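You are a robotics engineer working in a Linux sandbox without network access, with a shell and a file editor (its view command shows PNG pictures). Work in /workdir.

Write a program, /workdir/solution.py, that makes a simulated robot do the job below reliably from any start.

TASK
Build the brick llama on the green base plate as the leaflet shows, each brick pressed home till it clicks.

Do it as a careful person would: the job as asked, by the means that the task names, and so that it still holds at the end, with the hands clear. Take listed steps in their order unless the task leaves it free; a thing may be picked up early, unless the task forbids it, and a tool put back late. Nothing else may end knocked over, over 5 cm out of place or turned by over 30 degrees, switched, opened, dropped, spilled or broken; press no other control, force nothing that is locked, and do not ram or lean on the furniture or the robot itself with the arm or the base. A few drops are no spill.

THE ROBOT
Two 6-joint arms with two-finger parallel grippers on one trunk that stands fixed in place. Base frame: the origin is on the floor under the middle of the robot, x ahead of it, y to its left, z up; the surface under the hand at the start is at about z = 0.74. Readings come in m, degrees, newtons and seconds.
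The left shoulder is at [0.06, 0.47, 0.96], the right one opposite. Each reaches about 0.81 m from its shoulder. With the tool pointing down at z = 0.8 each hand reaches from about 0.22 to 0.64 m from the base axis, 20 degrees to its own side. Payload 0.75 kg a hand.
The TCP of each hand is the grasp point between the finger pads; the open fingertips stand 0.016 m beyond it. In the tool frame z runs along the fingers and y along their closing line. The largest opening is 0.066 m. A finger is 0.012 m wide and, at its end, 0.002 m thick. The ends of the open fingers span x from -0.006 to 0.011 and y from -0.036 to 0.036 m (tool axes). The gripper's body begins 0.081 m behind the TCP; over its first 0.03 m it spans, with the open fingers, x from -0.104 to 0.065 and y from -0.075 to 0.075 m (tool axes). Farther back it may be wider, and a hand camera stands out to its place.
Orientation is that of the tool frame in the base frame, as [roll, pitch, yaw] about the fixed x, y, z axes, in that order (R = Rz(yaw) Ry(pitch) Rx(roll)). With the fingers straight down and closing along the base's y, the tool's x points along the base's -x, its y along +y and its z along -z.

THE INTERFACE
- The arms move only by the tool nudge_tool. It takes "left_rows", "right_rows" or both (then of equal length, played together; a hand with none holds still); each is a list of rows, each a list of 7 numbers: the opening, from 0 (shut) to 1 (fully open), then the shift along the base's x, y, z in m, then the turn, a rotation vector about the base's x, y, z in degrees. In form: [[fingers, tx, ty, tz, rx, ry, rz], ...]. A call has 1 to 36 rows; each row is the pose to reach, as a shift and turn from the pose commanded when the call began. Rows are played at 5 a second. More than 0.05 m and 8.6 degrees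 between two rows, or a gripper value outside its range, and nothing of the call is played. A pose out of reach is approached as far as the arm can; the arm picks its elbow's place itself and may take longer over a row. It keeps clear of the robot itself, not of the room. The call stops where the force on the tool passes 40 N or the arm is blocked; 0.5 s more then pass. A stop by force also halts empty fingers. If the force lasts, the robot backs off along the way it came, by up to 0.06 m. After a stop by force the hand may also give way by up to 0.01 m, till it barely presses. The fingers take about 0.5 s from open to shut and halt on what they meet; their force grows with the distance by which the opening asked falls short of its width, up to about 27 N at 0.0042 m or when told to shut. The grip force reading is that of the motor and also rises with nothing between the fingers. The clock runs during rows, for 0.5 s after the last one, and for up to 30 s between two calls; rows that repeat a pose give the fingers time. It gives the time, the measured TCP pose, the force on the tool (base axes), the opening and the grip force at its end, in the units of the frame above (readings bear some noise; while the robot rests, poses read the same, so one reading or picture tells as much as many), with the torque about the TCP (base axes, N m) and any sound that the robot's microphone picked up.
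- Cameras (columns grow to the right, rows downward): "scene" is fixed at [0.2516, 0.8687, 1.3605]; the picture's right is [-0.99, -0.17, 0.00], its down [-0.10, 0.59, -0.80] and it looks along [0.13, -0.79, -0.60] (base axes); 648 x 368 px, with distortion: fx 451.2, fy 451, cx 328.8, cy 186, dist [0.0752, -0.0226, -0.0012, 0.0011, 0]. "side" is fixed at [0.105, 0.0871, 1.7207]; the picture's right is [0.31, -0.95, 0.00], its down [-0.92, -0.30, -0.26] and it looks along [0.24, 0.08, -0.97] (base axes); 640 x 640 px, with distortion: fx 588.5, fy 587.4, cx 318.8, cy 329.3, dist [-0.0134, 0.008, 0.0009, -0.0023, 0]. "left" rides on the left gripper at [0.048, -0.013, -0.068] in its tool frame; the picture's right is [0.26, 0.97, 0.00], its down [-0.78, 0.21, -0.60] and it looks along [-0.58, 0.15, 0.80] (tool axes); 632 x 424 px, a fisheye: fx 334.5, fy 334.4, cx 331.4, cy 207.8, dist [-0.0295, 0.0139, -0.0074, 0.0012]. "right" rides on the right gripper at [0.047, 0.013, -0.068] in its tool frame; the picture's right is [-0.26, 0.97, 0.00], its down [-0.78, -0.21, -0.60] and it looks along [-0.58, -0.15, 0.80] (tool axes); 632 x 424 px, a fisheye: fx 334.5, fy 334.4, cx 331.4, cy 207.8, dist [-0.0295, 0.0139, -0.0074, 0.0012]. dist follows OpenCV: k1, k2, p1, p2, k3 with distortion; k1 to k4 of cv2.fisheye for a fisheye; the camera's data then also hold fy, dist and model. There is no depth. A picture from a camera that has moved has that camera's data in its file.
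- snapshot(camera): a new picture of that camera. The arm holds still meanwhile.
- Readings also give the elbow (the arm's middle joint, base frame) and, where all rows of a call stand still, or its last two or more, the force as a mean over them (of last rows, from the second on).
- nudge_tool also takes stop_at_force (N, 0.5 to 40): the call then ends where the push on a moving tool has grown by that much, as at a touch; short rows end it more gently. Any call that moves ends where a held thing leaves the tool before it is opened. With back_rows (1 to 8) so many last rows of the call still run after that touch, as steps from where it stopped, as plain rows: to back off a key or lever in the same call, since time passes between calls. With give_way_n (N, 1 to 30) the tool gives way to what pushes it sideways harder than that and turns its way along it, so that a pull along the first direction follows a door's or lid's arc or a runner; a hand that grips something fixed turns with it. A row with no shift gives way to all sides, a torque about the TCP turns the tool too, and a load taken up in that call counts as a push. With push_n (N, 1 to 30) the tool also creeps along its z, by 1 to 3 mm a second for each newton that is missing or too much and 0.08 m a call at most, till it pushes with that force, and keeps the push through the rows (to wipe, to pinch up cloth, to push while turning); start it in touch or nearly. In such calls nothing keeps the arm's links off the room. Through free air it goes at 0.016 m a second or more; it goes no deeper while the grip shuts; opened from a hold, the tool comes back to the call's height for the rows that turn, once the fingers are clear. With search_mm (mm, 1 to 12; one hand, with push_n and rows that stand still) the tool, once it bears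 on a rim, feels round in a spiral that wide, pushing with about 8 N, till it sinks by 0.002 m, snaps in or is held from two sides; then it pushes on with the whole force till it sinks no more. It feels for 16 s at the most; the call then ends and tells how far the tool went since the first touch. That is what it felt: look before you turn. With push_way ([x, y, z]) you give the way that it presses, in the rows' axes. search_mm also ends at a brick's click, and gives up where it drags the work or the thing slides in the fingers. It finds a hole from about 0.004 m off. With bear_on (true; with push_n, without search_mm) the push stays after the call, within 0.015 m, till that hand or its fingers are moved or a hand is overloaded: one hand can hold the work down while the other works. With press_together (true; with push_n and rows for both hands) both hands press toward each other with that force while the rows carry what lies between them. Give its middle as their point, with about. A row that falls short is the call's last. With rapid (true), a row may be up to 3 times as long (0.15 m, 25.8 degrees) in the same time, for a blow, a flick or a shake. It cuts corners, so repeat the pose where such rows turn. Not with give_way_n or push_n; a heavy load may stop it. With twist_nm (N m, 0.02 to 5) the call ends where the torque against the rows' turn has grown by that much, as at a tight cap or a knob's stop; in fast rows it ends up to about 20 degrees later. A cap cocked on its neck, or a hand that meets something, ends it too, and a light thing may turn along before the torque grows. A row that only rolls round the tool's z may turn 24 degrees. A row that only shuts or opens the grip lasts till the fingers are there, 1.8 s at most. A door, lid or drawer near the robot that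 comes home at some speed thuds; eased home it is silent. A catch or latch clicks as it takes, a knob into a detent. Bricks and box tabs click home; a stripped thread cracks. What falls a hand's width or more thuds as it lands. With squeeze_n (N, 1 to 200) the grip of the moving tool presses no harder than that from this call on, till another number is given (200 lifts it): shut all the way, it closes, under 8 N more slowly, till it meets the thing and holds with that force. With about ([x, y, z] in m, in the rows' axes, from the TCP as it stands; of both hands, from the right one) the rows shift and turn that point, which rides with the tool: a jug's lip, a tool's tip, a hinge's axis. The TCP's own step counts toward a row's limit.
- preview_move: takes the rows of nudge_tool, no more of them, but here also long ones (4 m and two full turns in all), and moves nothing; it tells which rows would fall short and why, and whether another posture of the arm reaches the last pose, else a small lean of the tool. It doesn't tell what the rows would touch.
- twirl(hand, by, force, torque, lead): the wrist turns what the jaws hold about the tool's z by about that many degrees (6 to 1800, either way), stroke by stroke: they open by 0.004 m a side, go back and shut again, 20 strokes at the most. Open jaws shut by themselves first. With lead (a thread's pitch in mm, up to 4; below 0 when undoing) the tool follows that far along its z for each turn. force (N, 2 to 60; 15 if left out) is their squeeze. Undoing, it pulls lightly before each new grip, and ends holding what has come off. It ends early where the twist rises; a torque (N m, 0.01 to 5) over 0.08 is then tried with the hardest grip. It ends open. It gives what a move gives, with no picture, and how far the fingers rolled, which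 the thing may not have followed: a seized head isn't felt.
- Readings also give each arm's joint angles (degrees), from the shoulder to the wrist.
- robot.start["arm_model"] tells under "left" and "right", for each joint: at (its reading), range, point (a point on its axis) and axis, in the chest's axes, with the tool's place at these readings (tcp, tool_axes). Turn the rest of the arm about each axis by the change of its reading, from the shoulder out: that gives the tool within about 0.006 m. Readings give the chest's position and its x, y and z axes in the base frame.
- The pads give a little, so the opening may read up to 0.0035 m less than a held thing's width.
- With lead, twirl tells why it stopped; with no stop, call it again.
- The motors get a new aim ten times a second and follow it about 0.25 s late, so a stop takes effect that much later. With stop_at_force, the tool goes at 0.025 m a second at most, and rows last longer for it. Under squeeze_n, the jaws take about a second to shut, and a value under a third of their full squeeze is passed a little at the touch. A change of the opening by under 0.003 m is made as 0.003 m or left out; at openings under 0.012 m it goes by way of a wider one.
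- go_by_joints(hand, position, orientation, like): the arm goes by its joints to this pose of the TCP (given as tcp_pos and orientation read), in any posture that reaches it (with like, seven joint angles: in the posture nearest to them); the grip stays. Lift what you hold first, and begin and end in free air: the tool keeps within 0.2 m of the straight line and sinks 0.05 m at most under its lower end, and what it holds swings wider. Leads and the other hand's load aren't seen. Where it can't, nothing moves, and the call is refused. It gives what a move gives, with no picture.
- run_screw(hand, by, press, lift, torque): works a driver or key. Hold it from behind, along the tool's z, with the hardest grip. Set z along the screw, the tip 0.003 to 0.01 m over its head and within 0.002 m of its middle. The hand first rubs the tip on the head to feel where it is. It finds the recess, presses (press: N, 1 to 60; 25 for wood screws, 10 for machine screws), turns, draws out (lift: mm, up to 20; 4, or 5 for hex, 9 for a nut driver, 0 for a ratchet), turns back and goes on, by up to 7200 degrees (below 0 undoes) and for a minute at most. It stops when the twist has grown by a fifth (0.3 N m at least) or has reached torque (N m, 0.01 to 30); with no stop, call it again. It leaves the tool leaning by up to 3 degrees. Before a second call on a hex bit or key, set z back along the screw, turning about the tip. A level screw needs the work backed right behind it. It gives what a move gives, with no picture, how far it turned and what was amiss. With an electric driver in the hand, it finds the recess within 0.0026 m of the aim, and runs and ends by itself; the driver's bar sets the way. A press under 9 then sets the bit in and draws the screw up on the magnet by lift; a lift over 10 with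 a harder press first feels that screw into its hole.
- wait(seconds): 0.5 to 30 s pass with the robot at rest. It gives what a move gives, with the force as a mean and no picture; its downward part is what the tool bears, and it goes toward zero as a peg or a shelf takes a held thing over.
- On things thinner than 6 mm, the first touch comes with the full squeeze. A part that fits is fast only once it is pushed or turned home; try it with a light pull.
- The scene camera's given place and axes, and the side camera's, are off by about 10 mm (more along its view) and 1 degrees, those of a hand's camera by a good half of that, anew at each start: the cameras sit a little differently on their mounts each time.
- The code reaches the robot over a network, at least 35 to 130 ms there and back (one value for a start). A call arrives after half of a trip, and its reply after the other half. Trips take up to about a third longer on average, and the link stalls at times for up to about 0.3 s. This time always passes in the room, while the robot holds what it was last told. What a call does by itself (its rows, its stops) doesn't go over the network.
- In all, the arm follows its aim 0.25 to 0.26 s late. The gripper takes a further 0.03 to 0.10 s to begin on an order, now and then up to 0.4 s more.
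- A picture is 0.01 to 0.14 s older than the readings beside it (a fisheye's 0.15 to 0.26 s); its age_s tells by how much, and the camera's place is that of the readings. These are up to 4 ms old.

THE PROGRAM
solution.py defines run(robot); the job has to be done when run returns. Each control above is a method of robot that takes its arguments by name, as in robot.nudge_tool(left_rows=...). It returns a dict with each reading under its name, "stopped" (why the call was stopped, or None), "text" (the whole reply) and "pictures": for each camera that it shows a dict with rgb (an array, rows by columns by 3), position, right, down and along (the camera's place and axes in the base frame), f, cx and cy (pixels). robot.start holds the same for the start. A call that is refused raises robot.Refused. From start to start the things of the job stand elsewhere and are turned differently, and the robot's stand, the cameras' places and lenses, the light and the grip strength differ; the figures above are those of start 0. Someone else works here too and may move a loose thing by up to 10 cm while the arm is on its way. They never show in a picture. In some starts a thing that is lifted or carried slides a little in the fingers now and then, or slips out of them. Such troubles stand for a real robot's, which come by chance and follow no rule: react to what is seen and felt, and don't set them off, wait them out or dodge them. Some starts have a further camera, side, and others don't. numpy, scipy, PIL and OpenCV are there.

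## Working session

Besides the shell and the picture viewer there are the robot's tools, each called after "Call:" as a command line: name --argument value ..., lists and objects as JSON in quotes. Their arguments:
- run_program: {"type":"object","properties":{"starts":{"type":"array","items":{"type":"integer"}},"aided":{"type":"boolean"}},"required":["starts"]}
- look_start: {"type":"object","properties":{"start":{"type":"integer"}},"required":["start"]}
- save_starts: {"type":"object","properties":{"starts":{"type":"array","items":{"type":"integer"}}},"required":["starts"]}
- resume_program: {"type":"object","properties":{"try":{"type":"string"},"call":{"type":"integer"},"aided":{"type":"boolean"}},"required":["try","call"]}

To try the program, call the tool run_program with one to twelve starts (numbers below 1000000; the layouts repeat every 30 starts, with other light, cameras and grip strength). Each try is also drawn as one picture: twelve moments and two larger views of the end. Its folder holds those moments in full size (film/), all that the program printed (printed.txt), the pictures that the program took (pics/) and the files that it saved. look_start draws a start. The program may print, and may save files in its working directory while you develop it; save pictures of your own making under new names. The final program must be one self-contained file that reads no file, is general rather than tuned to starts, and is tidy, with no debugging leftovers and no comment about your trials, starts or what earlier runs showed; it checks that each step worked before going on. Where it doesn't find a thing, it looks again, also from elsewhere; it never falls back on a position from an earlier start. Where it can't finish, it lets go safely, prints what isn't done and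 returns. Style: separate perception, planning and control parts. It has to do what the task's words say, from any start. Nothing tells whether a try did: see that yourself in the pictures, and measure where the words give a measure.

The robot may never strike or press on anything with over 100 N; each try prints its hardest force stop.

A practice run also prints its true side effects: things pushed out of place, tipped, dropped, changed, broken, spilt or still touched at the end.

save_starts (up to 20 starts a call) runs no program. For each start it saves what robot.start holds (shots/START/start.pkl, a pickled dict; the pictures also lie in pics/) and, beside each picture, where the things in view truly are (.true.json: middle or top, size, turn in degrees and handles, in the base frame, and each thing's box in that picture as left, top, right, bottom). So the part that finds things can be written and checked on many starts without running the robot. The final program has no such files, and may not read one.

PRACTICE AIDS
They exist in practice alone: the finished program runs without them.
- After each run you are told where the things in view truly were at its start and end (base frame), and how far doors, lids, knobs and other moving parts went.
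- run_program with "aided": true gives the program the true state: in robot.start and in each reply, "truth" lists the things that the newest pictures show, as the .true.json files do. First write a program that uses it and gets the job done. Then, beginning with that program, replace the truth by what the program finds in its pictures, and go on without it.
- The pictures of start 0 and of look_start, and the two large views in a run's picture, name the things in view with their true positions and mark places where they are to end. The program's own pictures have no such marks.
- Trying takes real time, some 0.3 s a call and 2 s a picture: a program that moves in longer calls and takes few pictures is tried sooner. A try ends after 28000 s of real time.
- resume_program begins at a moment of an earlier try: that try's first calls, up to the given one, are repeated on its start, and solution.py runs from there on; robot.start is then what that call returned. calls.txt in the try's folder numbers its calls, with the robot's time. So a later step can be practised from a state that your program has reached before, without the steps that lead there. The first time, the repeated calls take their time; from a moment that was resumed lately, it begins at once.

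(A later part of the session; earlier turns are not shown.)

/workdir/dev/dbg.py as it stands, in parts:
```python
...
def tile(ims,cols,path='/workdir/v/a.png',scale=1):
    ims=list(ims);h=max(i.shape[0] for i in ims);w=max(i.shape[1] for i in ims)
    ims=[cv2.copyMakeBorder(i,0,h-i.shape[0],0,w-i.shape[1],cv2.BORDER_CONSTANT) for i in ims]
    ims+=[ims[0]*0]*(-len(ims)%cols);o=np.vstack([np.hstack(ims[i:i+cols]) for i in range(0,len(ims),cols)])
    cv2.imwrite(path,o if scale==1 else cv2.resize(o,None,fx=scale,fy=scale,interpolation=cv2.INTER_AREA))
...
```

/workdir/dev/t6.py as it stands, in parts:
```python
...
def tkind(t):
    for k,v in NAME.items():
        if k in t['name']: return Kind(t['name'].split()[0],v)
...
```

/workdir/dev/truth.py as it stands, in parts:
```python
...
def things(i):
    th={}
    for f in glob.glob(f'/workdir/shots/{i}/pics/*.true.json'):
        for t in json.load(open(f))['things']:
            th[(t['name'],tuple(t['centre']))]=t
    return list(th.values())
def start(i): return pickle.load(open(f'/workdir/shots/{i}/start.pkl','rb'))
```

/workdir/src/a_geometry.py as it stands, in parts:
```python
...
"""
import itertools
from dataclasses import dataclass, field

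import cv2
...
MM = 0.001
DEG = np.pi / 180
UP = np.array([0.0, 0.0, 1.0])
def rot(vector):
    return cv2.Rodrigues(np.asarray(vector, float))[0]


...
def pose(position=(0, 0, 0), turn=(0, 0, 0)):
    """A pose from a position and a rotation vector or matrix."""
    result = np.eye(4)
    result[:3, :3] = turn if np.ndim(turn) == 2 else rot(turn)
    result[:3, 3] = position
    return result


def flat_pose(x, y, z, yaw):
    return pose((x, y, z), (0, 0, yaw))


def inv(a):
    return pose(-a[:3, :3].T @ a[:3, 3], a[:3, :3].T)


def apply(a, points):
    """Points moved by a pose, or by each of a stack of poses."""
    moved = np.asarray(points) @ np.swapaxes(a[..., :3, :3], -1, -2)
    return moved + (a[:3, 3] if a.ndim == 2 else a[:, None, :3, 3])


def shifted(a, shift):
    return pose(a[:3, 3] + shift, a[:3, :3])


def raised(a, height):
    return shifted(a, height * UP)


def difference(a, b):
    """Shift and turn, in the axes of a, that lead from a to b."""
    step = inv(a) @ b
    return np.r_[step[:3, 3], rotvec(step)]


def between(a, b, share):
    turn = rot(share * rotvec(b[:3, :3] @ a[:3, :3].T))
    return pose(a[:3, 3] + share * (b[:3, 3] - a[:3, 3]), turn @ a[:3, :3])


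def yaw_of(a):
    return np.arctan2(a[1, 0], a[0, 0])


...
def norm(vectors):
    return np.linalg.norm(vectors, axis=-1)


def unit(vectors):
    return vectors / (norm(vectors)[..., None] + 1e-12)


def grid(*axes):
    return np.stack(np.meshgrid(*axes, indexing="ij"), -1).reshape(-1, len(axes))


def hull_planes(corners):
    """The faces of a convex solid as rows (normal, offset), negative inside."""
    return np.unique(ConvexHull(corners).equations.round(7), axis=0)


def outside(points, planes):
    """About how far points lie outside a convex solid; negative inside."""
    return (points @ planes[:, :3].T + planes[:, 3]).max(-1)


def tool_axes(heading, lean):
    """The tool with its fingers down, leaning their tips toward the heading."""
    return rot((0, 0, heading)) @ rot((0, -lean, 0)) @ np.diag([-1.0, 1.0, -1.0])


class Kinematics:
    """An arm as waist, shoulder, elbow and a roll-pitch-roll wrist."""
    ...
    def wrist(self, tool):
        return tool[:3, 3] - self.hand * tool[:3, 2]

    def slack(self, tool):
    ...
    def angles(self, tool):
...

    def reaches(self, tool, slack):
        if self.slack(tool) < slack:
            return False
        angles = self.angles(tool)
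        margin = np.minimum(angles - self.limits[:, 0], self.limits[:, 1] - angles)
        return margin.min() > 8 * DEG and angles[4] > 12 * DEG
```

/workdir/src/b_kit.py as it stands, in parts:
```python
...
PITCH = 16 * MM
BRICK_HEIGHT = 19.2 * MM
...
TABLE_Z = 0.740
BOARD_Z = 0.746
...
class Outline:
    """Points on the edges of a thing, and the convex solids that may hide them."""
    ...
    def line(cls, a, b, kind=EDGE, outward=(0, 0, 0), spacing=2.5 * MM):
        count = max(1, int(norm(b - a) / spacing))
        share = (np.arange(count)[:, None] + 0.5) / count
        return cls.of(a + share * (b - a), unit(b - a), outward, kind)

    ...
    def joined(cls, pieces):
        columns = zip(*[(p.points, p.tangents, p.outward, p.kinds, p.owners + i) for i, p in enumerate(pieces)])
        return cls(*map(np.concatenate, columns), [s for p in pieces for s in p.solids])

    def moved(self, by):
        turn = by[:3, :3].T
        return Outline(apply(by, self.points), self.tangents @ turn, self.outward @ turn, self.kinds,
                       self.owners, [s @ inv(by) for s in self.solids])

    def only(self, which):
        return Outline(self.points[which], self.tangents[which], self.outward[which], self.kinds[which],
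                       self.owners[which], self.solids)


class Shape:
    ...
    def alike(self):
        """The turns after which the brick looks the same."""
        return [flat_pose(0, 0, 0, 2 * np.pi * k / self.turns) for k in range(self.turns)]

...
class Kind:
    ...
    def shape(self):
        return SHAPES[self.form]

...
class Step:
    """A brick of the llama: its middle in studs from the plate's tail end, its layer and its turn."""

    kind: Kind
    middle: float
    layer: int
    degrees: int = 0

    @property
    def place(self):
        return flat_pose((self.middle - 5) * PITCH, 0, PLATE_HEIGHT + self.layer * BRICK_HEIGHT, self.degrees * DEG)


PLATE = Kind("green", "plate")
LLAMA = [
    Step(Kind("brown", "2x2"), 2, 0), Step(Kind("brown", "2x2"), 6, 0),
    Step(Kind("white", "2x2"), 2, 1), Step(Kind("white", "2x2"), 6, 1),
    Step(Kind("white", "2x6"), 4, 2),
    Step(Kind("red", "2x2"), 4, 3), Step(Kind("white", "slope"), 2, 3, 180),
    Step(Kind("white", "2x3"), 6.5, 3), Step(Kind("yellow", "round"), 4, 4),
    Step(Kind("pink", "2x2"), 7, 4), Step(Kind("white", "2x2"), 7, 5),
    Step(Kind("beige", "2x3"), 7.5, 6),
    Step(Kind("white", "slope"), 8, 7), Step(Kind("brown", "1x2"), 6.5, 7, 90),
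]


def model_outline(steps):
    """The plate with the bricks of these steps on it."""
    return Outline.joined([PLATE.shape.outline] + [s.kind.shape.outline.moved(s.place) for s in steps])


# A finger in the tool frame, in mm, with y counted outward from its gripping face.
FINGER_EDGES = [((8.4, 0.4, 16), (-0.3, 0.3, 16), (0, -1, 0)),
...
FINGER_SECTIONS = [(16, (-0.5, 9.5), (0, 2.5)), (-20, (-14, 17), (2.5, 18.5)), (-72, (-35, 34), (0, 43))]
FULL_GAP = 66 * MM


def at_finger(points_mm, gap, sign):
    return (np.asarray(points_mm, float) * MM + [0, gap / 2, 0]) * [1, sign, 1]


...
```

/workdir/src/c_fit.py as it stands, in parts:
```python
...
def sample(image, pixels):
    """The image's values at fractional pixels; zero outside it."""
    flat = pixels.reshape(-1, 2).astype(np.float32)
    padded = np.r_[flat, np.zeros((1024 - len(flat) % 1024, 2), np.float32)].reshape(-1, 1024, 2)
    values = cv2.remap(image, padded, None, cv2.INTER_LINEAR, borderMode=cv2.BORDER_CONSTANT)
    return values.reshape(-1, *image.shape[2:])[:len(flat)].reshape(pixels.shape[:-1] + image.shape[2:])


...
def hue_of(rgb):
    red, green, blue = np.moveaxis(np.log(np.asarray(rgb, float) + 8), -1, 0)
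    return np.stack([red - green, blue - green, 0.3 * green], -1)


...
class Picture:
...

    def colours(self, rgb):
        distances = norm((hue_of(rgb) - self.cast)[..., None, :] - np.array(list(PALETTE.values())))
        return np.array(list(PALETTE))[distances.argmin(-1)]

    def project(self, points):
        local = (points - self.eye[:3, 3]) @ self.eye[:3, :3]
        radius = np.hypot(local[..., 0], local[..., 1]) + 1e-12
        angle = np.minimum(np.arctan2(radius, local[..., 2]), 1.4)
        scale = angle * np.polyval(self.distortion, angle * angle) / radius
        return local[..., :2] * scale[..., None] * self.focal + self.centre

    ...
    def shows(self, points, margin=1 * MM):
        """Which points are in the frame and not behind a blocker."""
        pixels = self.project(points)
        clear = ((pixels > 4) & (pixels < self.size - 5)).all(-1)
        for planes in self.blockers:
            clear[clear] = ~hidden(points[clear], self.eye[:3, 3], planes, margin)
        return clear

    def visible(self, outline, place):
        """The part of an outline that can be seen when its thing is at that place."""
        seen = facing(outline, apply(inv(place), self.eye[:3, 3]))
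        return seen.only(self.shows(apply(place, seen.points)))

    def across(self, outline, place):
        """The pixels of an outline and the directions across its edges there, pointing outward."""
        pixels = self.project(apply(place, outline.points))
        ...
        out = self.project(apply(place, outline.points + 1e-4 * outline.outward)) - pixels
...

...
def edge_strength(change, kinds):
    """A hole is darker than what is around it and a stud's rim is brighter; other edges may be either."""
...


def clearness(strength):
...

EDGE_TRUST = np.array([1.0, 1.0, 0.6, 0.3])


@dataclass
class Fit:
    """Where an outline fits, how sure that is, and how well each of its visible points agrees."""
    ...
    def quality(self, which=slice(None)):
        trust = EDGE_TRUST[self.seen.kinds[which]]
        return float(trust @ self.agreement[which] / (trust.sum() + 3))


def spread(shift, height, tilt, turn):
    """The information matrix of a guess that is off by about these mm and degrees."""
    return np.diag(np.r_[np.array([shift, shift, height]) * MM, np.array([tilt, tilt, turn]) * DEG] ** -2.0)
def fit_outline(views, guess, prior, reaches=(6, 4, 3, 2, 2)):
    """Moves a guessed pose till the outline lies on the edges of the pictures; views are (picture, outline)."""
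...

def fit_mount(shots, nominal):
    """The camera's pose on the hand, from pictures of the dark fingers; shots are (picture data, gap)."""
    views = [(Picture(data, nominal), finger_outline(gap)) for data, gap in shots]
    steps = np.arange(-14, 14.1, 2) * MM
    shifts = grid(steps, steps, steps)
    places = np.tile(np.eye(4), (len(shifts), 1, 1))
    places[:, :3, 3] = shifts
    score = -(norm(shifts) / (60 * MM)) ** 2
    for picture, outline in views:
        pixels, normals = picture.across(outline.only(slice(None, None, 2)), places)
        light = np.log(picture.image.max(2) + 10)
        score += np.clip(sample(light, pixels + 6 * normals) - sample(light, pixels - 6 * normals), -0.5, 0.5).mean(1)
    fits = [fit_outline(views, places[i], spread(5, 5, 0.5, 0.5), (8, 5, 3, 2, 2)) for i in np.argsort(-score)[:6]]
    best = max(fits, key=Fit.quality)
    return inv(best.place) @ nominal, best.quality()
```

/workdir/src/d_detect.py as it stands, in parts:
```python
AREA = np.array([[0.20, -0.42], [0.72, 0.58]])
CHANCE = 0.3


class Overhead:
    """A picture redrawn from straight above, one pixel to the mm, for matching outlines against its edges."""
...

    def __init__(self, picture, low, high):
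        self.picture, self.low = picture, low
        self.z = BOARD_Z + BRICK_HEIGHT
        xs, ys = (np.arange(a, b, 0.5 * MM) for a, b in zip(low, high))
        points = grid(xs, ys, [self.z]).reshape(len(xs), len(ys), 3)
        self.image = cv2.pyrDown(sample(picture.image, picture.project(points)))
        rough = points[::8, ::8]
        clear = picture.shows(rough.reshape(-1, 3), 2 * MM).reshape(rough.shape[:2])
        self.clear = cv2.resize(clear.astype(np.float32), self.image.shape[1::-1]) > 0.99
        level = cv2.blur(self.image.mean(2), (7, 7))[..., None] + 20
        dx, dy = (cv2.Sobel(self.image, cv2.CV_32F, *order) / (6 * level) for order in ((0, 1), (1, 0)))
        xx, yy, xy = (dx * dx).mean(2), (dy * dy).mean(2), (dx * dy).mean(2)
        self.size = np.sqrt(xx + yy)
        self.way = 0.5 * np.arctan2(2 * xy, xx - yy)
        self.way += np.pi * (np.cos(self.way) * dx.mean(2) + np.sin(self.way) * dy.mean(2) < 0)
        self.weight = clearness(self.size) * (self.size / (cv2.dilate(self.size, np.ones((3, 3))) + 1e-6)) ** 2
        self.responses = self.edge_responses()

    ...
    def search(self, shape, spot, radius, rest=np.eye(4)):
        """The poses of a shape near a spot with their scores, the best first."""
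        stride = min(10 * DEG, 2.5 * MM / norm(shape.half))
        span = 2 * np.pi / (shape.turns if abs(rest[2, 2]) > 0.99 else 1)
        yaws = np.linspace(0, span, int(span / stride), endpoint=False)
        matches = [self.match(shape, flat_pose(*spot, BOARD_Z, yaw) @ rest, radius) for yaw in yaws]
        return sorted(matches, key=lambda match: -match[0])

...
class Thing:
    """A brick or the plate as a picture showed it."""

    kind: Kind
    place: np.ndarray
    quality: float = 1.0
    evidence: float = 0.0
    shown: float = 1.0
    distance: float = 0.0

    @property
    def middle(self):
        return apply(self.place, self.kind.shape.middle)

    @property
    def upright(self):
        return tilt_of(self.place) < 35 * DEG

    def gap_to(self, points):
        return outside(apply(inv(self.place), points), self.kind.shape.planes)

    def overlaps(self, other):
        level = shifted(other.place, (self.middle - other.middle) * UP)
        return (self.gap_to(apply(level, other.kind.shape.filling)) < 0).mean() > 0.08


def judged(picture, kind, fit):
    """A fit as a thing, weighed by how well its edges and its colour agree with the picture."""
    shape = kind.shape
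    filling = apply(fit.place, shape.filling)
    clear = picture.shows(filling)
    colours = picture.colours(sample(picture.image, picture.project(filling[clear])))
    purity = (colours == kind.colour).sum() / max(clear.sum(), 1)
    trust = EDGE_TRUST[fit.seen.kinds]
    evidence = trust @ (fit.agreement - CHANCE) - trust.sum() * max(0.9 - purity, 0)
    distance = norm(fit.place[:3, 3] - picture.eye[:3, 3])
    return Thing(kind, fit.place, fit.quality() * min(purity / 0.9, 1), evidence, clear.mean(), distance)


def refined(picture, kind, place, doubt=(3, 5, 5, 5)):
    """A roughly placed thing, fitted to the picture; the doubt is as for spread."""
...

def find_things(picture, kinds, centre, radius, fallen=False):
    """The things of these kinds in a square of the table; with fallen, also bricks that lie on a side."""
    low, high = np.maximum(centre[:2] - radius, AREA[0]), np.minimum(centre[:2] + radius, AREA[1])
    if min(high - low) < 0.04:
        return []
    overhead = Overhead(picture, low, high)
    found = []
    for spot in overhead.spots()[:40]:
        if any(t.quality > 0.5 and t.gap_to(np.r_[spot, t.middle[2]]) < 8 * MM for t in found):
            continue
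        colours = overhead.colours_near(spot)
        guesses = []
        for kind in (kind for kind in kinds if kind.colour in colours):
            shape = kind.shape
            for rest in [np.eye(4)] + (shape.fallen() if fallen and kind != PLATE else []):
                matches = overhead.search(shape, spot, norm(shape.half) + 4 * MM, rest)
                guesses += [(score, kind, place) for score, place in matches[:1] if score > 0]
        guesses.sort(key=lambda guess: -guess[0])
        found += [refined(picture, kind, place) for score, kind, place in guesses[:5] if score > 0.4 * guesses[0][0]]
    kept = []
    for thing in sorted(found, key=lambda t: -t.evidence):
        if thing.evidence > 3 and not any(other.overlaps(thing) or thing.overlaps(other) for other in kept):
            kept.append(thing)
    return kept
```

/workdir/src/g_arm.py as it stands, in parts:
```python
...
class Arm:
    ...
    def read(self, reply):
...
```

View /workdir/v/a.png

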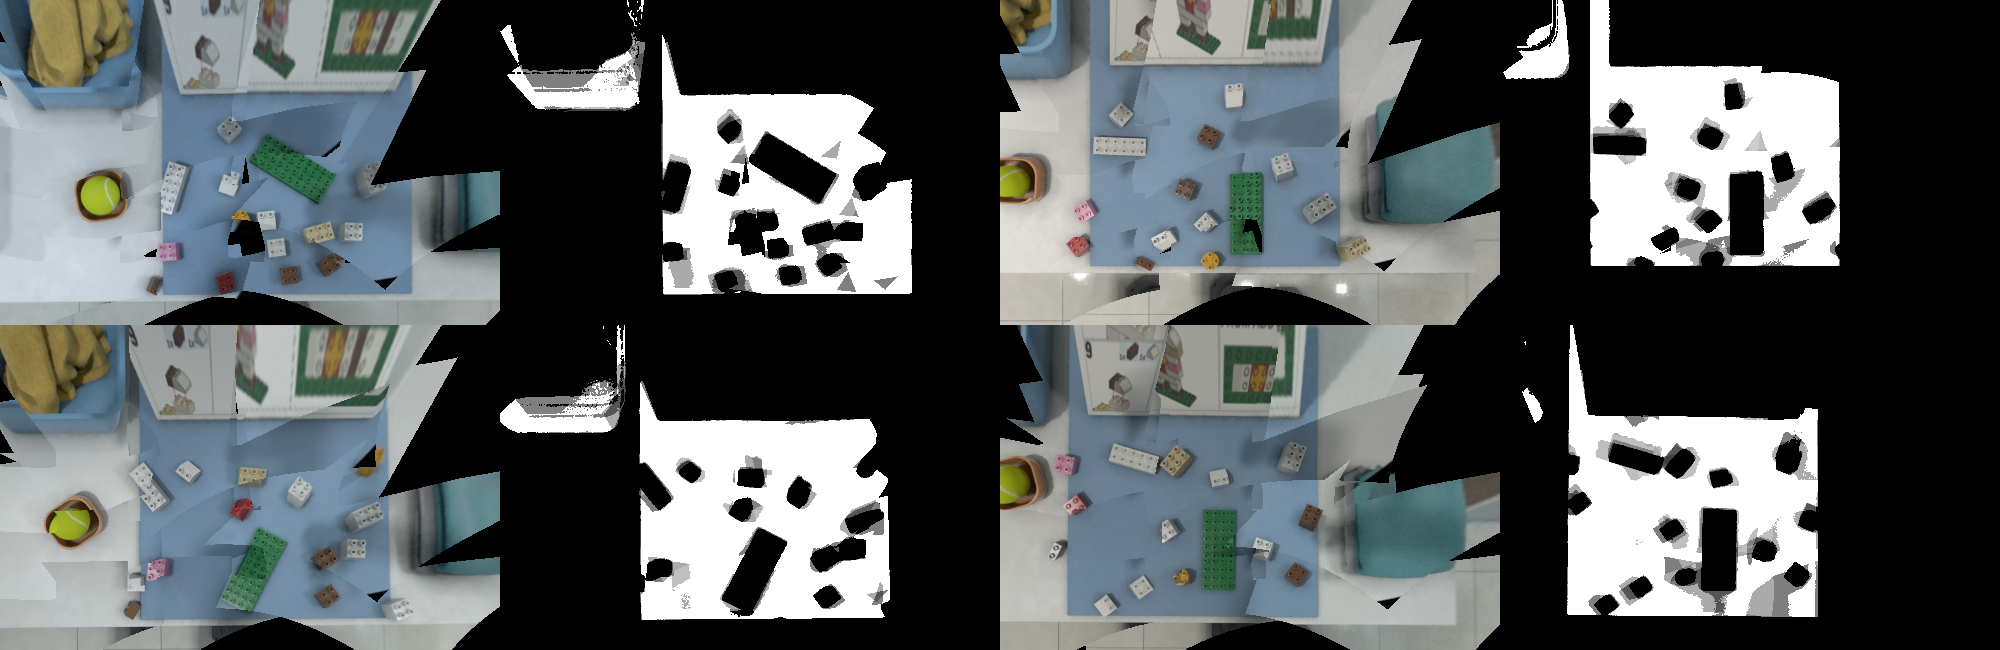

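```bash
cd /workdir && python - <<'E'
p='/workdir/src/b_kit.py';s=open(p).read()
s=s.replace('''    """A brick of the llama: its middle in studs from the plate's tail end, its layer and its turn."""

    kind: Kind
    middle: float
    layer: int
    degrees: int = 0
''','''    """A brick of the llama: its middle in studs from the plate's tail end, its layer and its turn.

    It is held and pressed that many studs along its length from its middle, over what bears it.
    """

    kind: Kind
    middle: float
    layer: int
    degrees: int = 0
    held_at: float = 0
''')
a=s.index('LLAMA = [');b=s.index('def model_outline')
s=s[:a]+'''LLAMA = [
    Step(Kind("brown", "2x2"), 6, 0), Step(Kind("brown", "2x2"), 2, 0),
    Step(Kind("white", "2x2"), 2, 1), Step(Kind("white", "2x2"), 6, 1),
    Step(Kind("white", "2x6"), 4, 2),
    Step(Kind("red", "2x2"), 4, 3), Step(Kind("white", "slope"), 2, 3, 180, held_at=-0.3),
    Step(Kind("white", "2x3"), 6.5, 3, held_at=-0.5), Step(Kind("yellow", "round"), 4, 4),
    Step(Kind("pink", "2x2"), 7, 4), Step(Kind("white", "2x2"), 7, 5),
    Step(Kind("beige", "2x3"), 7.5, 6, held_at=-0.5),
    Step(Kind("brown", "1x2"), 6.5, 7, 90), Step(Kind("white", "slope"), 8, 7, held_at=-0.3),
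]
KINDS = list(dict.fromkeys(step.kind for step in LLAMA))


'''+s[b:]
a=s.index('def model_outline');b=s.index('# A finger in the tool frame')
s=s[:a]+'''def model_parts(steps):
    """The plate and the bricks of these steps, as shapes with their poses on the plate."""
    return [(PLATE.shape, np.eye(4))] + [(step.kind.shape, step.place) for step in steps]


def model_outline(steps):
    return Outline.joined([shape.outline.moved(place) for shape, place in model_parts(steps)])


'''+s[b:]
s=s.replace('''FULL_GAP = 66 * MM
''','''FULL_GAP = 66 * MM
FINGERTIP = np.array([4.0, 0.0, 16.0]) * MM
# The rest of the hand as boxes, in mm: finger rail, brackets, camera and wrist.
HAND_BOXES = [((-40, 40), (-76, 76), (-130, -76)), ((-104, 65), (-32, 32), (-140, -81)),
              ((32, 66), (-28, 28), (-81, -58)), ((-40, 40), (-40, 40), (-240, -140))]
''')
s+='''

def box_skin(ranges, spacing):
    """Points on the surface of a box that is given by its ranges along x, y and z."""
    points = grid(*[np.linspace(low, high, int((high - low) / spacing) + 2) for low, high in ranges])
    return points[(np.isclose(points, points.min(0)) | np.isclose(points, points.max(0))).any(1)]


@lru_cache
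def hand_points(gap):
    """Points on the hand in the tool frame, each with the room that it is to keep around it."""
    heights, xs, ys = (np.array(column)[::-1] for column in zip(*FINGER_SECTIONS))
    finger = np.concatenate([grid(*[np.linspace(*[np.interp(z, heights, span[:, end]) for end in (0, 1)], count)
                                    for span, count in ((xs, 3), (ys, 2))], [z])
                             for z in (16, 12, 8, 4, 0, -6, -12, -20, -32, -45, -58, -72)])
    fingers = np.concatenate([at_finger(finger, gap, sign) for sign in (-1, 1)])
    body = np.concatenate([box_skin(box, 24) for box in HAND_BOXES]) * MM
    points = np.r_[fingers, body]
    return points, np.interp(-points[:, 2], [0, 60 * MM], [0, 9 * MM])
'''
open(p,'w').write(s)
p='/workdir/src/a_geometry.py';s=open(p).read()
s=s.replace('''import itertools
from dataclasses import dataclass, field
''','''import copy
from collections import Counter
from dataclasses import dataclass, field, replace
from functools import lru_cache
''')
s=s.replace('''        return tool[:3, 3] - self.hand * tool[:3, 2]
''','''        return tool[..., :3, 3] - self.hand * tool[..., :3, 2]

    def elbow(self, angles):
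        return self.shoulder + self.upper * (rot((0, 0, angles[0])) @ rot((0, angles[1], 0)))[:, 0]
''')
s=s.replace('''def inv(a):''','''def flat_poses(rows):
    """A stack of poses from rows of x, y, z and yaw."""
    result = np.tile(np.eye(4), (len(rows), 1, 1))
    result[:, :3, :3] = Rotation.from_rotvec(rows[:, 3:] * UP).as_matrix()
    result[:, :3, 3] = rows[:, :3]
    return result


def inv(a):''')
open(p,'w').write(s)
p='/workdir/src/c_fit.py';s=open(p).read()
s=s.replace('''    def colours(self, rgb):''','''    def behind(self, solids):
        """The same picture with more in the way."""
        other = copy.copy(self)
        other.blockers = self.blockers + list(solids)
        return other

    def colours(self, rgb):''')
s=s.replace('''        return float(trust @ self.agreement[which] / (trust.sum() + 3))
''','''        return float(trust @ self.agreement[which] / (trust.sum() + 3))

    def evidence(self):
        return float(EDGE_TRUST[self.seen.kinds] @ (self.agreement - CHANCE))
''')
s=s.replace('''EDGE_TRUST = np.array([1.0, 1.0, 0.6, 0.3])
''','''EDGE_TRUST = np.array([1.0, 1.0, 0.6, 0.3])
CHANCE = 0.3
''')
s=s.replace('''def fit_mount(''','''def fit_among(picture, outline, expected, guesses, prior):
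    """The best fit that starts from the expected pose or from the most promising of a stack of guesses."""
    seen = picture.visible(outline, expected)
    seen = seen.only(slice(None, None, len(seen.points) // 250 + 1))
    _, normals = picture.across(seen, expected)
    pixels = picture.project(apply(guesses, seen.points))
    soft = cv2.GaussianBlur(picture.image, (0, 0), 1.3)
    outer, inner = (sample(soft, pixels + step * normals) for step in (2, -2))
    change = (outer - inner) / ((outer + inner).mean(-1, keepdims=True) + 40)
    scores = clearness(edge_strength(change, seen.kinds)) @ EDGE_TRUST[seen.kinds]
    starts = [expected, *guesses[np.argsort(-scores)[:2]]]
    return max((fit_outline([(picture, outline)], start, prior) for start in starts), key=Fit.evidence)


def fit_mount(''')
open(p,'w').write(s)
p='/workdir/src/d_detect.py';s=open(p).read()
s=s.replace("CHANCE = 0.3\n","")
s=s.replace('''    def __init__(self, picture, low, high):
        self.picture, self.low = picture, low
        self.z = BOARD_Z + BRICK_HEIGHT
''','''    def __init__(self, picture, low, high, floor):
        self.picture, self.low, self.floor = picture, low, floor
        self.z = floor + BRICK_HEIGHT
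''')
s=s.replace("flat_pose(*spot, BOARD_Z, yaw)","flat_pose(*spot, self.floor, yaw)")
s=s.replace("def find_things(picture, kinds, centre, radius, fallen=False):","def find_things(picture, kinds, centre, radius, fallen=False, floor=BOARD_Z):")
s=s.replace("Overhead(picture, low, high)\n","Overhead(picture, low, high, floor)\n")
s=s.replace('''    evidence = trust @ (fit.agreement - CHANCE) - trust.sum() * max(0.9 - purity, 0)
    distance = norm(fit.place[:3, 3] - picture.eye[:3, 3])
    return Thing(kind, fit.place, fit.quality() * min(purity / 0.9, 1), evidence, clear.mean(), distance)
''','''    evidence = fit.evidence() - trust.sum() * max(0.9 - purity, 0)
    sight = picture.eye[:3, 3] - fit.place[:3, 3]
    view = clear.mean() ** 2 * min(0.15 / norm(sight), 1) * min(unit(sight)[2] / 0.75, 1)
    return Thing(kind, fit.place, fit.quality() * min(purity / 0.9, 1), evidence, view)
''')
s=s.replace('''    """A brick or the plate as a picture showed it."""''','''    """A brick or the plate as a picture showed it; view is 1 where it was seen whole, near and from above."""''')
s=s.replace('''    shown: float = 1.0
    distance: float = 0.0
''','''    view: float = 1.0
''')
a=s.index("    kept = []\n")
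s=s[:a]+'''    return apart([thing for thing in found if thing.evidence > 3], lambda thing: thing.evidence)


def apart(things, merit):
    """Of things that would fill the same room, the one with the most merit."""
    kept = []
    for thing in sorted(things, key=merit, reverse=True):
        if not any(other.overlaps(thing) or thing.overlaps(other) for other in kept):
            kept.append(thing)
    return kept


def fit_held(picture, kind, tool, expected):
    """A brick between the pads, where it may have slid along them or turned about their closing line."""
    pads = tool @ pose(FINGERTIP - [0, 0, 5 * MM])
    slides = grid(np.arange(-8, 9, 2) * MM, np.arange(-6, 9, 2) * MM, np.arange(-20, 21, 4) * DEG)
    guesses = pads @ np.array([pose((x, 0, z), (0, turn, 0)) for x, z, turn in slides]) @ inv(pads) @ expected
    sizes = np.r_[3 * MM, 0.7 * MM, 3 * MM, 1 * DEG, 5 * DEG, (5 if kind.form == "round" else 1) * DEG]
    turn = np.kron(np.eye(2), tool[:3, :3].T @ expected[:3, :3])
    return fit_among(picture, kind.shape.outline, expected, guesses, turn.T @ np.diag(sizes ** -2.0) @ turn)


def fit_model(picture, built, expected):
    """The plate with the bricks on it, standing within a few mm of where it is expected."""
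    steps = np.arange(-4.5, 5, 1.5) * MM
    guesses = expected @ flat_poses(grid(steps, steps, [0], np.array([-2, 0, 2]) * DEG))
    return fit_among(picture, model_outline(built), expected, guesses, spread(3, 1.5, 0.5, 2))


def find_model(pictures, built, guesses):
    """The fit of the plate and its bricks that the pictures bear out best, up to some studs from a guess."""
    views = [(picture, model_outline(built)) for picture in pictures]

    def fit_at(place):
        return fit_outline(views, place, spread(2, 1.5, 0.5, 1.5), (4, 2, 2))

    best = max((fit_at(fit_model(pictures[0], built, guess).place) for guess in guesses), key=Fit.evidence)
    for _ in range(4):
        beside = [fit_at(best.place @ pose((x * PITCH, y * PITCH, 0))) for x, y in ((1, 0), (-1, 0), (0, 1), (0, -1))]
        better = max(beside, key=Fit.evidence)
        if better.evidence() <= best.evidence():
            break
        best = better
    return best
'''
s=s.replace('''    def overlaps(self, other):
''','''    def overlaps(self, other):
        if norm(self.middle - other.middle) > norm(self.kind.shape.half) + norm(other.kind.shape.half):
            return False
''')
open(p,'w').write(s)
E
cat > src/f_scene.py <<'E'


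class Scene:
    """What is known of the table: the loose bricks, the plate with what is built on it, the board, the leaflet."""

    CELL = 4 * MM

    def __init__(self):
        self.loose = []
        self.built = []
        self.plate = None
        self.board = None
        self.leaflet_x = 0.62

    @property
    def to_do(self):
        return LLAMA[len(self.built):]

    def missing(self):
        """The kinds of brick of which fewer are known than are still needed."""
        return list(Counter(step.kind for step in self.to_do) - Counter(thing.kind for thing in self.loose))

    def model(self, built=None):
        """The plate and the bricks on it, as shapes with their poses."""
        parts = [] if self.plate is None else model_parts(self.built if built is None else built)
        return [(shape, self.plate @ place) for shape, place in parts]

    def on_board(self, points, margin):
        return outside(points * [1, 1, 0], self.board) < -margin

    def map_board(self, pictures):
        """Finds the blue board, and the foot of the leaflet where the board passes out of sight."""
        xs, ys = (np.arange(low, high + 0.05, self.CELL) for low, high in AREA.T)
        cells = grid(xs, ys, [BOARD_Z])
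        blue = np.zeros(len(cells), bool)
        for picture in pictures:
            hues = hue_of(sample(picture.image, picture.project(cells)))
            blue |= picture.shows(cells) & (norm(cells - picture.eye[:3, 3]) < 0.45) & (norm(hues - picture.cast) < 0.14)
        solid = cv2.morphologyEx(blue.reshape(len(xs), -1).astype(np.uint8), cv2.MORPH_OPEN, np.ones((3, 3)))
        count, labels = cv2.connectedComponents(solid, connectivity=4)
        if count < 2:
            return
        board = labels == 1 + np.bincount(labels.ravel())[1:].argmax()
        columns = board[:, board.sum(0) > 0.5 * board.sum(0).max()]
        self.leaflet_x = xs[-1] - np.median(columns[::-1].argmax(0)) * self.CELL
        front = cells[board.ravel() & (cells[:, 0] < self.leaflet_x - 0.06), :2]
        self.board = np.insert(hull_planes(front), 2, 0, axis=1)

    def plausible(self, thing):
        return (thing.quality > 0.33 and thing.evidence > 8 and thing.middle[0] < self.leaflet_x
                and thing.middle[2] > TABLE_Z)

    def masked(self, picture):
        """The picture with the plate and the bricks on it counted as in the way."""
        return picture.behind(shape.planes @ inv(place) for shape, place in self.model())

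    def learn(self, picture, found):
        """Takes in the bricks found in a picture, and drops known ones that it plainly shows to be gone."""
        for old in list(self.loose):
            filling = apply(old.place, old.kind.shape.filling)
            others = [t.kind.shape.planes @ inv(t.place) for t in self.loose if not t.overlaps(old)]
            if picture.shows(filling).mean() > 0.5 and norm(old.middle - picture.eye[:3, 3]) < 0.3:
                again = refined(picture, old.kind, old.place)
                found = found + [again]
                if again.quality < 0.2 and again.view > 0.4 and picture.behind(others).shows(filling).mean() > 0.7:
                    self.loose.remove(old)
        new = apart(filter(self.plausible, found), lambda thing: thing.evidence)
        self.loose = apart(new + self.loose, lambda t: t.evidence * t.view * (1 if t in new else 0.7))

    def look_over(self, picture, centre, radius, fallen=False):
        picture = self.masked(picture)
        self.learn(picture, find_things(picture, KINDS, centre, radius, fallen))

    def locate_plate(self, pictures, guesses):
        """Finds the plate near one of the guesses; tells whether it did."""
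        fit = find_model(pictures, self.built, guesses)
        if fit.quality() > 0.4 and fit.evidence() > 30:
            self.plate = fit.place
            return True
        return False

    def search_plate(self, picture):
        """Looks for the plate all over a picture; tells whether it was found."""
        overhead = Overhead(picture, np.maximum(picture.eye[:2, 3] - 0.25, AREA[0]),
                            np.minimum(picture.eye[:2, 3] + 0.25, AREA[1]), BOARD_Z)
        green = overhead.clear & (picture.colours(overhead.image) == PLATE.colour)
        green[int((self.leaflet_x - overhead.low[0]) / MM):] = False
        if green.sum() < 1500:
            return False
        middle = overhead.low + np.median(np.argwhere(green), 0) * MM
        matches = overhead.search(PLATE.shape, middle, 60 * MM)[:2]
        return self.locate_plate([picture], [place @ turn for _, place in matches for turn in PLATE.shape.alike()])
E
git mv 2>/dev/null; mv src/g_arm.py src/h_arm.py
cat > src/g_plan.py <<'E'


# =============================================================================
# Planning
# =============================================================================

LEAFLET_SLOPE = 60 * DEG
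CLUTTER_Z = 0.82
TIP_HEIGHT = 8.5 * MM
PICK_HOVER = 60 * MM
PLACE_HOVER = 40 * MM
PICK_SLACK = 10 * MM
PRESS_SLACK = 20 * MM
LEANS = np.array([0, 8, -8, 16, -16, 24, -24, 32, -32, 40, -40, 48]) * DEG


class Room:
    """What the hand has to keep off: the table, the leaflet, bricks, and whatever stands beside the board."""

    def __init__(self, scene, without=(), built=None, model=True):
        self.scene = scene
        parts = [(thing.kind.shape, thing.place) for thing in scene.loose if thing not in without]
        parts += scene.model(built) if model else []
        self.frames = np.array([inv(place @ pose(shape.box.mean(0))) for shape, place in parts]).reshape(-1, 4, 4)
        self.halves = np.array([np.ptp(shape.box, axis=0) / 2 for shape, _ in parts]).reshape(-1, 1, 3)

    def distance(self, points):
        """How far points are from the nearest brick or the leaflet."""
        beyond = abs(apply(self.frames, points)) - self.halves
        bricks = (norm(np.maximum(beyond, 0)) + np.minimum(beyond.max(-1), 0)).min(0, initial=1)
        leaflet = (points - [self.scene.leaflet_x, 0, BOARD_Z]) @ [-np.sin(LEAFLET_SLOPE), 0, np.cos(LEAFLET_SLOPE)]
        return np.minimum(bricks, leaflet)

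    def clearance(self, kinematics, tool, gap, load=None):
        """The room left around the hand, the forearm and the points of a load, given in the tool frame."""
        local, margins = hand_points(round(gap, 3))
        forearm = np.linspace(kinematics.wrist(tool), kinematics.elbow(kinematics.angles(tool)), 10)
        points, margins = np.r_[apply(tool, local), forearm], np.r_[margins, np.full(10, 0.05)]
        floor = np.full(len(points), BOARD_Z)
        if self.scene.board is not None:
            floor[~self.scene.on_board(points, -45 * MM) & (margins > 8 * MM) & (points[:, 0] < 0.6)] = CLUTTER_Z
        room = (np.minimum(self.distance(points), points[:, 2] - floor) - margins).min()
        if load is not None:
            carried = apply(tool, load)
            room = min(room, self.distance(carried).min(), carried[:, 2].min() - BOARD_Z)
        return room

    def opening(self, kinematics, tools, width):
        """The widest of some finger gaps round a brick that keeps the hand clear at these poses, or None."""
        for side, needed in ((10, 6), (7, 4), (5, 2.5), (3.5, 1.5)):
            gap = min(width + 2 * side * MM, FULL_GAP)
            if all(self.clearance(kinematics, tool, gap) > needed * MM for tool in tools):
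                return gap
        return None

    def route(self, kinematics, start, goal, gap, load=None):
        """Joint angles from one tool pose to another, over the lowest of some heights that is clear."""
        def lifted(tool, z):
            high = raised(tool, max(z - tool[2, 3], 0))
            inward = unit((kinematics.shoulder - kinematics.wrist(high)) * [1, 1, 0])
            while kinematics.slack(high) < PICK_SLACK / 2:
                high = shifted(high, 5 * MM * inward)
            return high

        needed = min(22 * MM, *(self.clearance(kinematics, end, gap, load) - 3 * MM for end in (start, goal)))
        best = -np.inf, None
        for z in (0, *np.arange(0.82, 1.04, 0.03)):
            over = [kinematics.angles(lifted(end, z)) for end in (start, goal)]
            legs = [kinematics.line(start, kinematics.tool(over[0])), kinematics.arc(*over),
                    kinematics.line(kinematics.tool(over[1]), goal)]
            rooms = [min(self.clearance(kinematics, kinematics.tool(a), gap, load) for a in leg) for leg in legs]
            room = min(rooms[0] - needed, rooms[1] - 22 * MM, rooms[2] - needed)
            if room > best[0] + 1 * MM:
                best = room, np.concatenate(legs)
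            if room > 0:
                break
        return best[1]


@dataclass(eq=False)
class Grasp:
    """The tool's pose in a brick's frame."""

    tool: np.ndarray
    width: float
    lean: float


def grasp_at(point, heading, lean, width):
    """A grasp with the lower corner of the fingertips at the height of the point, and the pads centred over it."""
    axes = tool_axes(heading, lean)
    tip = point + 4.5 * MM * (abs(np.sin(lean)) * UP + axes[:, 2] * [1, 1, 0])
    return Grasp(pose(tip - axes @ FINGERTIP, axes), width, lean)


@lru_cache
def grasps_of(shape, held_at=0.0):
    """The grasps of an upright brick across its narrow ways."""
    point = np.array([held_at * PITCH, 0, TIP_HEIGHT])
    ways = [(quarter * np.pi / 2, 2 * shape.half[1 - quarter % 2]) for quarter in range(4)]
    return [grasp_at(point, heading, lean, width) for heading, width in ways for lean in LEANS
            if width < 33 * MM and not (held_at and abs(np.sin(heading)) > 0.5)]


def backed(tool, distance):
    return tool @ pose(-distance * UP)


def strain(kinematics, tools, least):
    """The cost of working near the end of the reach; infinite with less than the least slack."""
    slack = kinematics.slack(tools)
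    return np.where(slack < least, np.inf, (np.maximum(least + 30 * MM - slack, 0) / (20 * MM)) ** 2)


def lean_cost(grasp, pressing):
    return (grasp.lean / ((14 if pressing else 32) * DEG)) ** 2


@dataclass(eq=False)
class Move:
    """One hand takes a brick from a place to a goal: onto the llama as a step, or elsewhere on the board.

    Without a loose brick, the hand carries the plate by the brick of the step.
    """

    side: str
    brick: Thing
    place: np.ndarray
    grasp: Grasp
    goal: np.ndarray
    step: Step = None
    cost: float = 0.0


class Planner:
    """Chooses what to do next from what is known of the scene."""

    def __init__(self, scene, arms):
        self.scene, self.arms = scene, arms
        self.site = None
        self.failures = []

    def wariness(self, side, tool):
        """A cost for doing again what has just failed."""
        return 3 * sum(side == other and norm(difference(tool, failed) / np.repeat([0.02, 0.3], 3)) < 1
                       for other, failed in self.failures)

    def can_pick(self, side, room, tool, width):
        kinematics, poses = self.arms[side], [tool, backed(tool, 15 * MM), backed(tool, PICK_HOVER)]
        return (all(kinematics.reaches(p, PICK_SLACK) for p in (*poses, raised(tool, PLACE_HOVER)))
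                and room.opening(kinematics, poses, width) is not None)

    def can_place(self, side, room, tool, width, slack):
        kinematics, poses = self.arms[side], [tool, raised(tool, 12 * MM), raised(tool, PLACE_HOVER)]
        return all(kinematics.reaches(p, slack) for p in poses) and room.opening(kinematics, poses, width) is not None

    def effort(self, side, tool, slack):
        kinematics = self.arms[side]
        return float(strain(kinematics, tool, slack)) + 0.4 * (kinematics.angles(tool)[5] / (120 * DEG)) ** 2

    def ways_to_press(self, step, plate):
        """The hands and grasps that could press the brick of a step home, as (cost, side, grasp)."""
        stand = copy.copy(self.scene)
        stand.plate = plate
        room = Room(stand, without=stand.loose, built=LLAMA[:LLAMA.index(step)])
        ways = []
        for side in self.arms:
            for grasp in grasps_of(step.kind.shape, step.held_at):
                tool = plate @ step.place @ grasp.tool
                if abs(grasp.lean) < 33 * DEG and self.can_place(side, room, tool, grasp.width, PRESS_SLACK):
                    cost = self.effort(side, tool, PRESS_SLACK) + lean_cost(grasp, True) + self.wariness(side, tool)
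                    ways.append((cost, side, grasp))
        least = min((way[0] for way in ways), default=0)
        return [way for way in ways if way[0] < least + 2.5]

    def ways_to_pick(self, brick, room, options):
        """Of options (cost, side, grasp), the moves that can pick the brick up, the cheapest first."""
        moves = []
        for cost, side, grasp in options:
            for turn in brick.kind.shape.alike():
                tool = brick.place @ turn @ grasp.tool
                if self.arms[side].slack(tool) > PICK_SLACK:
                    total = cost + self.effort(side, tool, PICK_SLACK) + self.wariness(side, tool)
                    moves.append(Move(side, brick, brick.place @ turn, grasp, None, cost=total))
        return (move for move in sorted(moves, key=lambda move: move.cost)
                if self.can_pick(move.side, room, move.place @ move.grasp.tool, move.grasp.width))

    def ways_to_lift(self, brick, room):
        held_at = -0.3 if brick.kind.form == "slope" else 0
        return self.ways_to_pick(brick, room, [(lean_cost(grasp, False), side, grasp) for side in self.arms
                                               for grasp in grasps_of(brick.kind.shape, held_at)[:]])

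    def spots(self, shape, room):
        """Poses on the board with free room around a brick, and the cost of each."""
        points = grid(np.arange(0.26, 0.58, 0.015), np.arange(-0.3, 0.45, 0.015), [BOARD_Z])
        poses = flat_poses(np.concatenate([np.c_[points, np.full(len(points), yaw)] for yaw in np.arange(12) * np.pi / 6]))
        poses = poses[self.scene.on_board(apply(poses, shape.box), 12 * MM).all(1)]
        edge = apply(poses, box_skin([*np.c_[-shape.half, shape.half], (5 * MM, 5 * MM)], 17 * MM)[::2])
        free = room.distance(edge.reshape(-1, 3)).reshape(len(poses), -1).min(1)
        if self.site is not None:
            free = np.minimum(free, (abs(apply(inv(self.site), edge)[..., :2]) - PLATE.shape.half).max(-1).min(1))
        return poses[free > 16 * MM], np.maximum(45 * MM - free[free > 16 * MM], 0) / (15 * MM)

    def stage(self, brick, step, lifts):
        """A move that lays a brick on a free spot from which, in its turn, one hand can press it home."""
        room, later_room = (Room(self.scene, [brick], built) for built in (None, LLAMA[:LLAMA.index(step)]))
        poses, costs = self.spots(brick.kind.shape, room)
        costs = costs + norm(poses[:, :3, 3] - brick.middle) / 0.3
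        presses = self.ways_to_press(step, self.scene.plate if self.site is None or not self.scene.built else self.site)
        if not (lifts and presses and len(poses)):
            return None
        later = np.min([cost + strain(self.arms[side], poses @ turn @ grasp.tool, PICK_SLACK + 8 * MM)
                        for cost, side, grasp in presses for turn in brick.kind.shape.alike()], 0)
        totals = np.array([costs + later + lift.cost + strain(self.arms[lift.side], poses @ lift.grasp.tool, PICK_SLACK)
                           for lift in lifts])
        for k, n in zip(*np.unravel_index(np.argsort(totals, None)[:400], totals.shape)):
            lift, goal = lifts[k], poses[n]
            if np.isfinite(totals[k, n]) and self.can_place(lift.side, room, goal @ lift.grasp.tool, lift.grasp.width, PICK_SLACK):
                if any(self.ways_to_pick(Thing(brick.kind, goal), later_room, presses)):
                    return replace(lift, goal=goal)
        return None

    def awkwardness(self, plates):
        """For a stack of plate poses, the cost of the hardest step that is left."""
        return np.max([np.min([lean_cost(grasp, True) + strain(arm, plates @ raised(step.place, 0.02) @ grasp.tool, PRESS_SLACK)
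                               for arm in self.arms.values() for grasp in grasps_of(step.kind.shape, step.held_at)
                               if abs(grasp.lean) < 20 * DEG], 0) for step in self.scene.to_do], 0)

    def in_the_way(self, plates, brick):
        points = apply(brick.place, brick.kind.shape.filling) - plates[:, None, :3, 3]
        return (abs(points @ plates[:, :3, :2]) - PLATE.shape.half).max(-1).min(-1) < 16 * MM

    def choose_site(self):
        """A pose for the plate where building is easy and few bricks lie."""
        plates = flat_poses(grid(np.arange(0.28, 0.52, 0.015), np.arange(-0.2, 0.4, 0.015), [BOARD_Z], np.arange(24) * np.pi / 12))
        plates = plates[self.scene.on_board(apply(plates, PLATE.shape.box), 10 * MM).all(1)]
        centre = np.mean([brick.middle for brick in self.scene.loose], 0)
        costs = 3 * self.awkwardness(plates) + sum(self.in_the_way(plates, brick) for brick in self.scene.loose)
        costs += norm(plates[:, :3, 3] - centre) / 0.15
        room = Room(self.scene, self.scene.loose, model=False)
        for n in np.argsort(costs)[:300]:
            if self.carry_plate(plates[n], room):
                return plates[n]
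        return None

    def carry_plate(self, site, room):
        """A move that takes the plate to the site by one of its top bricks."""
        built = self.scene.built
        tops = [s for s in built if not any(o.layer > s.layer and abs(o.middle - s.middle) < 2 for o in built)]
        for step in sorted(tops, key=lambda s: abs(s.middle - 5)):
            around = Room(self.scene, built=[other for other in built if other is not step])
            place = self.scene.plate @ step.place
            options = [(lean_cost(grasp, False) + self.effort(side, place @ grasp.tool, PICK_SLACK), side, grasp)
                       for side in self.arms for grasp in grasps_of(step.kind.shape, step.held_at)]
            for cost, side, grasp in sorted(options, key=lambda option: option[0]):
                if (cost < np.inf and self.can_place(side, room, site @ step.place @ grasp.tool, grasp.width, PICK_SLACK)
                        and self.can_pick(side, around, place @ grasp.tool, grasp.width)):
                    return Move(side, None, place, grasp, site @ step.place, step)
        return None

    def assignment(self):
        """A loose brick for each step that is left, as far as there are any; the best known and nearest first."""
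        counts, chosen = Counter(step.kind for step in self.scene.to_do), {}
        for kind, count in counts.items():
            bricks = sorted((t for t in self.scene.loose if t.kind == kind), key=lambda t: -t.evidence * t.view)[:count]
            bricks.sort(key=lambda t: norm(t.middle - self.scene.plate[:3, 3]))
            chosen.update(zip((step for step in self.scene.to_do if step.kind == kind), bricks))
        return chosen

    def put_aside(self, brick, step):
        lifts = self.ways_to_lift(brick, Room(self.scene, [brick]))
        return self.stage(brick, step, [lift for lift, _ in zip(lifts, range(16))])

    def build_step(self, step, brick):
        presses = self.ways_to_press(step, self.scene.plate)
        move = next(self.ways_to_pick(brick, Room(self.scene, [brick]), presses), None)
        return replace(move, step=step, goal=self.scene.plate @ step.place) if move else self.put_aside(brick, step)

    def face_plate(self):
        """Turns the llama's nose to the handier end of the bare plate."""
        plates = self.scene.plate @ np.array(PLATE.shape.alike())
        first = [min((way[0] for way in self.ways_to_press(LLAMA[0], plate)), default=50) for plate in plates]
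        self.scene.plate = plates[np.argmin(3 * np.minimum(self.awkwardness(plates), 2) + first)]

    def next_move(self):
        scene = self.scene
        if not scene.built:
            self.face_plate()
        bricks, step = self.assignment(), scene.to_do[0]
        if scene.built and self.awkwardness(scene.plate[None])[0] > (2 if len(scene.built) == 1 else 4):
            self.site = self.choose_site() if self.site is None else self.site
            if self.site is not None:
                for later, brick in bricks.items():
                    if self.in_the_way(self.site[None], brick)[0]:
                        return self.put_aside(brick, later)
                return self.carry_plate(self.site, Room(scene, model=False))
        self.site = None
        for later, brick in bricks.items() if scene.built else ():
            used = [bricks[s] for s in bricks if LLAMA.index(s) <= LLAMA.index(later)]
            easy = (lift for lift in self.ways_to_lift(brick, Room(scene, used, LLAMA[:LLAMA.index(later)])))
            if later is not step and not any(easy):
                move = self.put_aside(brick, later)
                if move:
                    return move
        return self.build_step(step, bricks[step]) if step in bricks else None
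E
python - <<'E'
p='/workdir/src/a_geometry.py';s=open(p).read()
s=s.replace('''    def reaches(self, tool, slack):''','''    def line(self, start, goal, stride=0.03):
        """Joint angles along a straight line between two tool poses."""
        count = strides(start, goal, stride)
        return np.array([self.angles(between(start, goal, (k + 1) / count)) for k in range(count)])

    def arc(self, start, goal, stride=0.035):
        """Joint angles in even steps from one set to another."""
        stations = [self.tool(angles) for angles in np.linspace(start, goal, 7)]
        count = sum(strides(a, b, stride / 6, 1.2 * DEG) for a, b in zip(stations, stations[1:])) // 6
        return np.linspace(start, goal, count + 1)[1:]

    def reaches(self, tool, slack):''')
s=s.replace('''def yaw_of(a):''','''def strides(a, b, shift, turn=7 * DEG):
    """How many steps of at most this shift and turn lead from one pose to another."""
    step = difference(a, b)
    return int(max(norm(step[:3]) / shift, norm(step[3:]) / turn)) + 1


def yaw_of(a):''')
open(p,'w').write(s)
E
dev/build.sh; cd dev; cat > sim.py <<'E'
from t6 import *
def truth_scene(i):
    sc=Scene();tr=[(tkind(t),t) for t in things(i) if tkind(t)]
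    sc.loose=[Thing(k,level_pose(t),evidence=50) for k,t in tr if k!=PLATE];sc.plate=[level_pose(t) for k,t in tr if k==PLATE][0]
    P=np.array([t['centre'][:2] for k,t in tr]);b=BOARDS.get(i)
    x0=P[:,0].min()-0.015;yc=(P[:,1].min()+P[:,1].max())/2
    sc.board=np.insert(hull_planes(grid([x0,x0+0.33],[yc-0.24,yc+0.24])),2,0,axis=1);sc.leaflet_x=x0+0.40;return sc
BOARDS={}
def level_pose(t): return flat_pose(*t['centre'][:2],BOARD_Z,np.radians(t['yaw']))
def simulate(i,verbose=False):
    sc=truth_scene(i);K={s:Kinematics(start(i),s) for s in('left','right')};pl=Planner(sc,K);out='';t0=time.time();n=0
    while sc.to_do and n<45:
        m=pl.next_move();n+=1
        if m is None: out+=' STUCK %s'%sc.to_do[0].kind;break
        tag=m.side[0]+('%d'%round(m.grasp.lean/DEG) if m.grasp.lean else '')
        if m.brick is None: sc.plate=m.goal@inv(m.step.place);out+=' [PLATE %s %s %d]'%(tag,np.round(sc.plate[:2,3],2),yaw_of(sc.plate)/DEG)
        elif m.step: sc.loose.remove(m.brick);sc.built.append(m.step);out+=' '+tag.upper()
        else: m.brick.place=m.goal;out+=' (%s)'%tag
    print(i,n,'%.0fs'%(time.time()-t0),out,flush=True);return sc,pl
if __name__=='__main__':
    for i in map(int,sys.argv[1:]): simulate(i)
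E
export OMP_NUM_THREADS=1 OPENBLAS_NUM_THREADS=1; timeout 500 python sim.py 0 2
```

```text
0 10 6s  L (l40) L8 (r-8) L16 L L8 L8 L8 STUCK white 2x3
2 18 6s  R16 (l-8) [PLATE r32 [0.37 0.15] -135] L L L-16 L L8 L (r) L L-16 L16 (r) L L16 L-8 L
```

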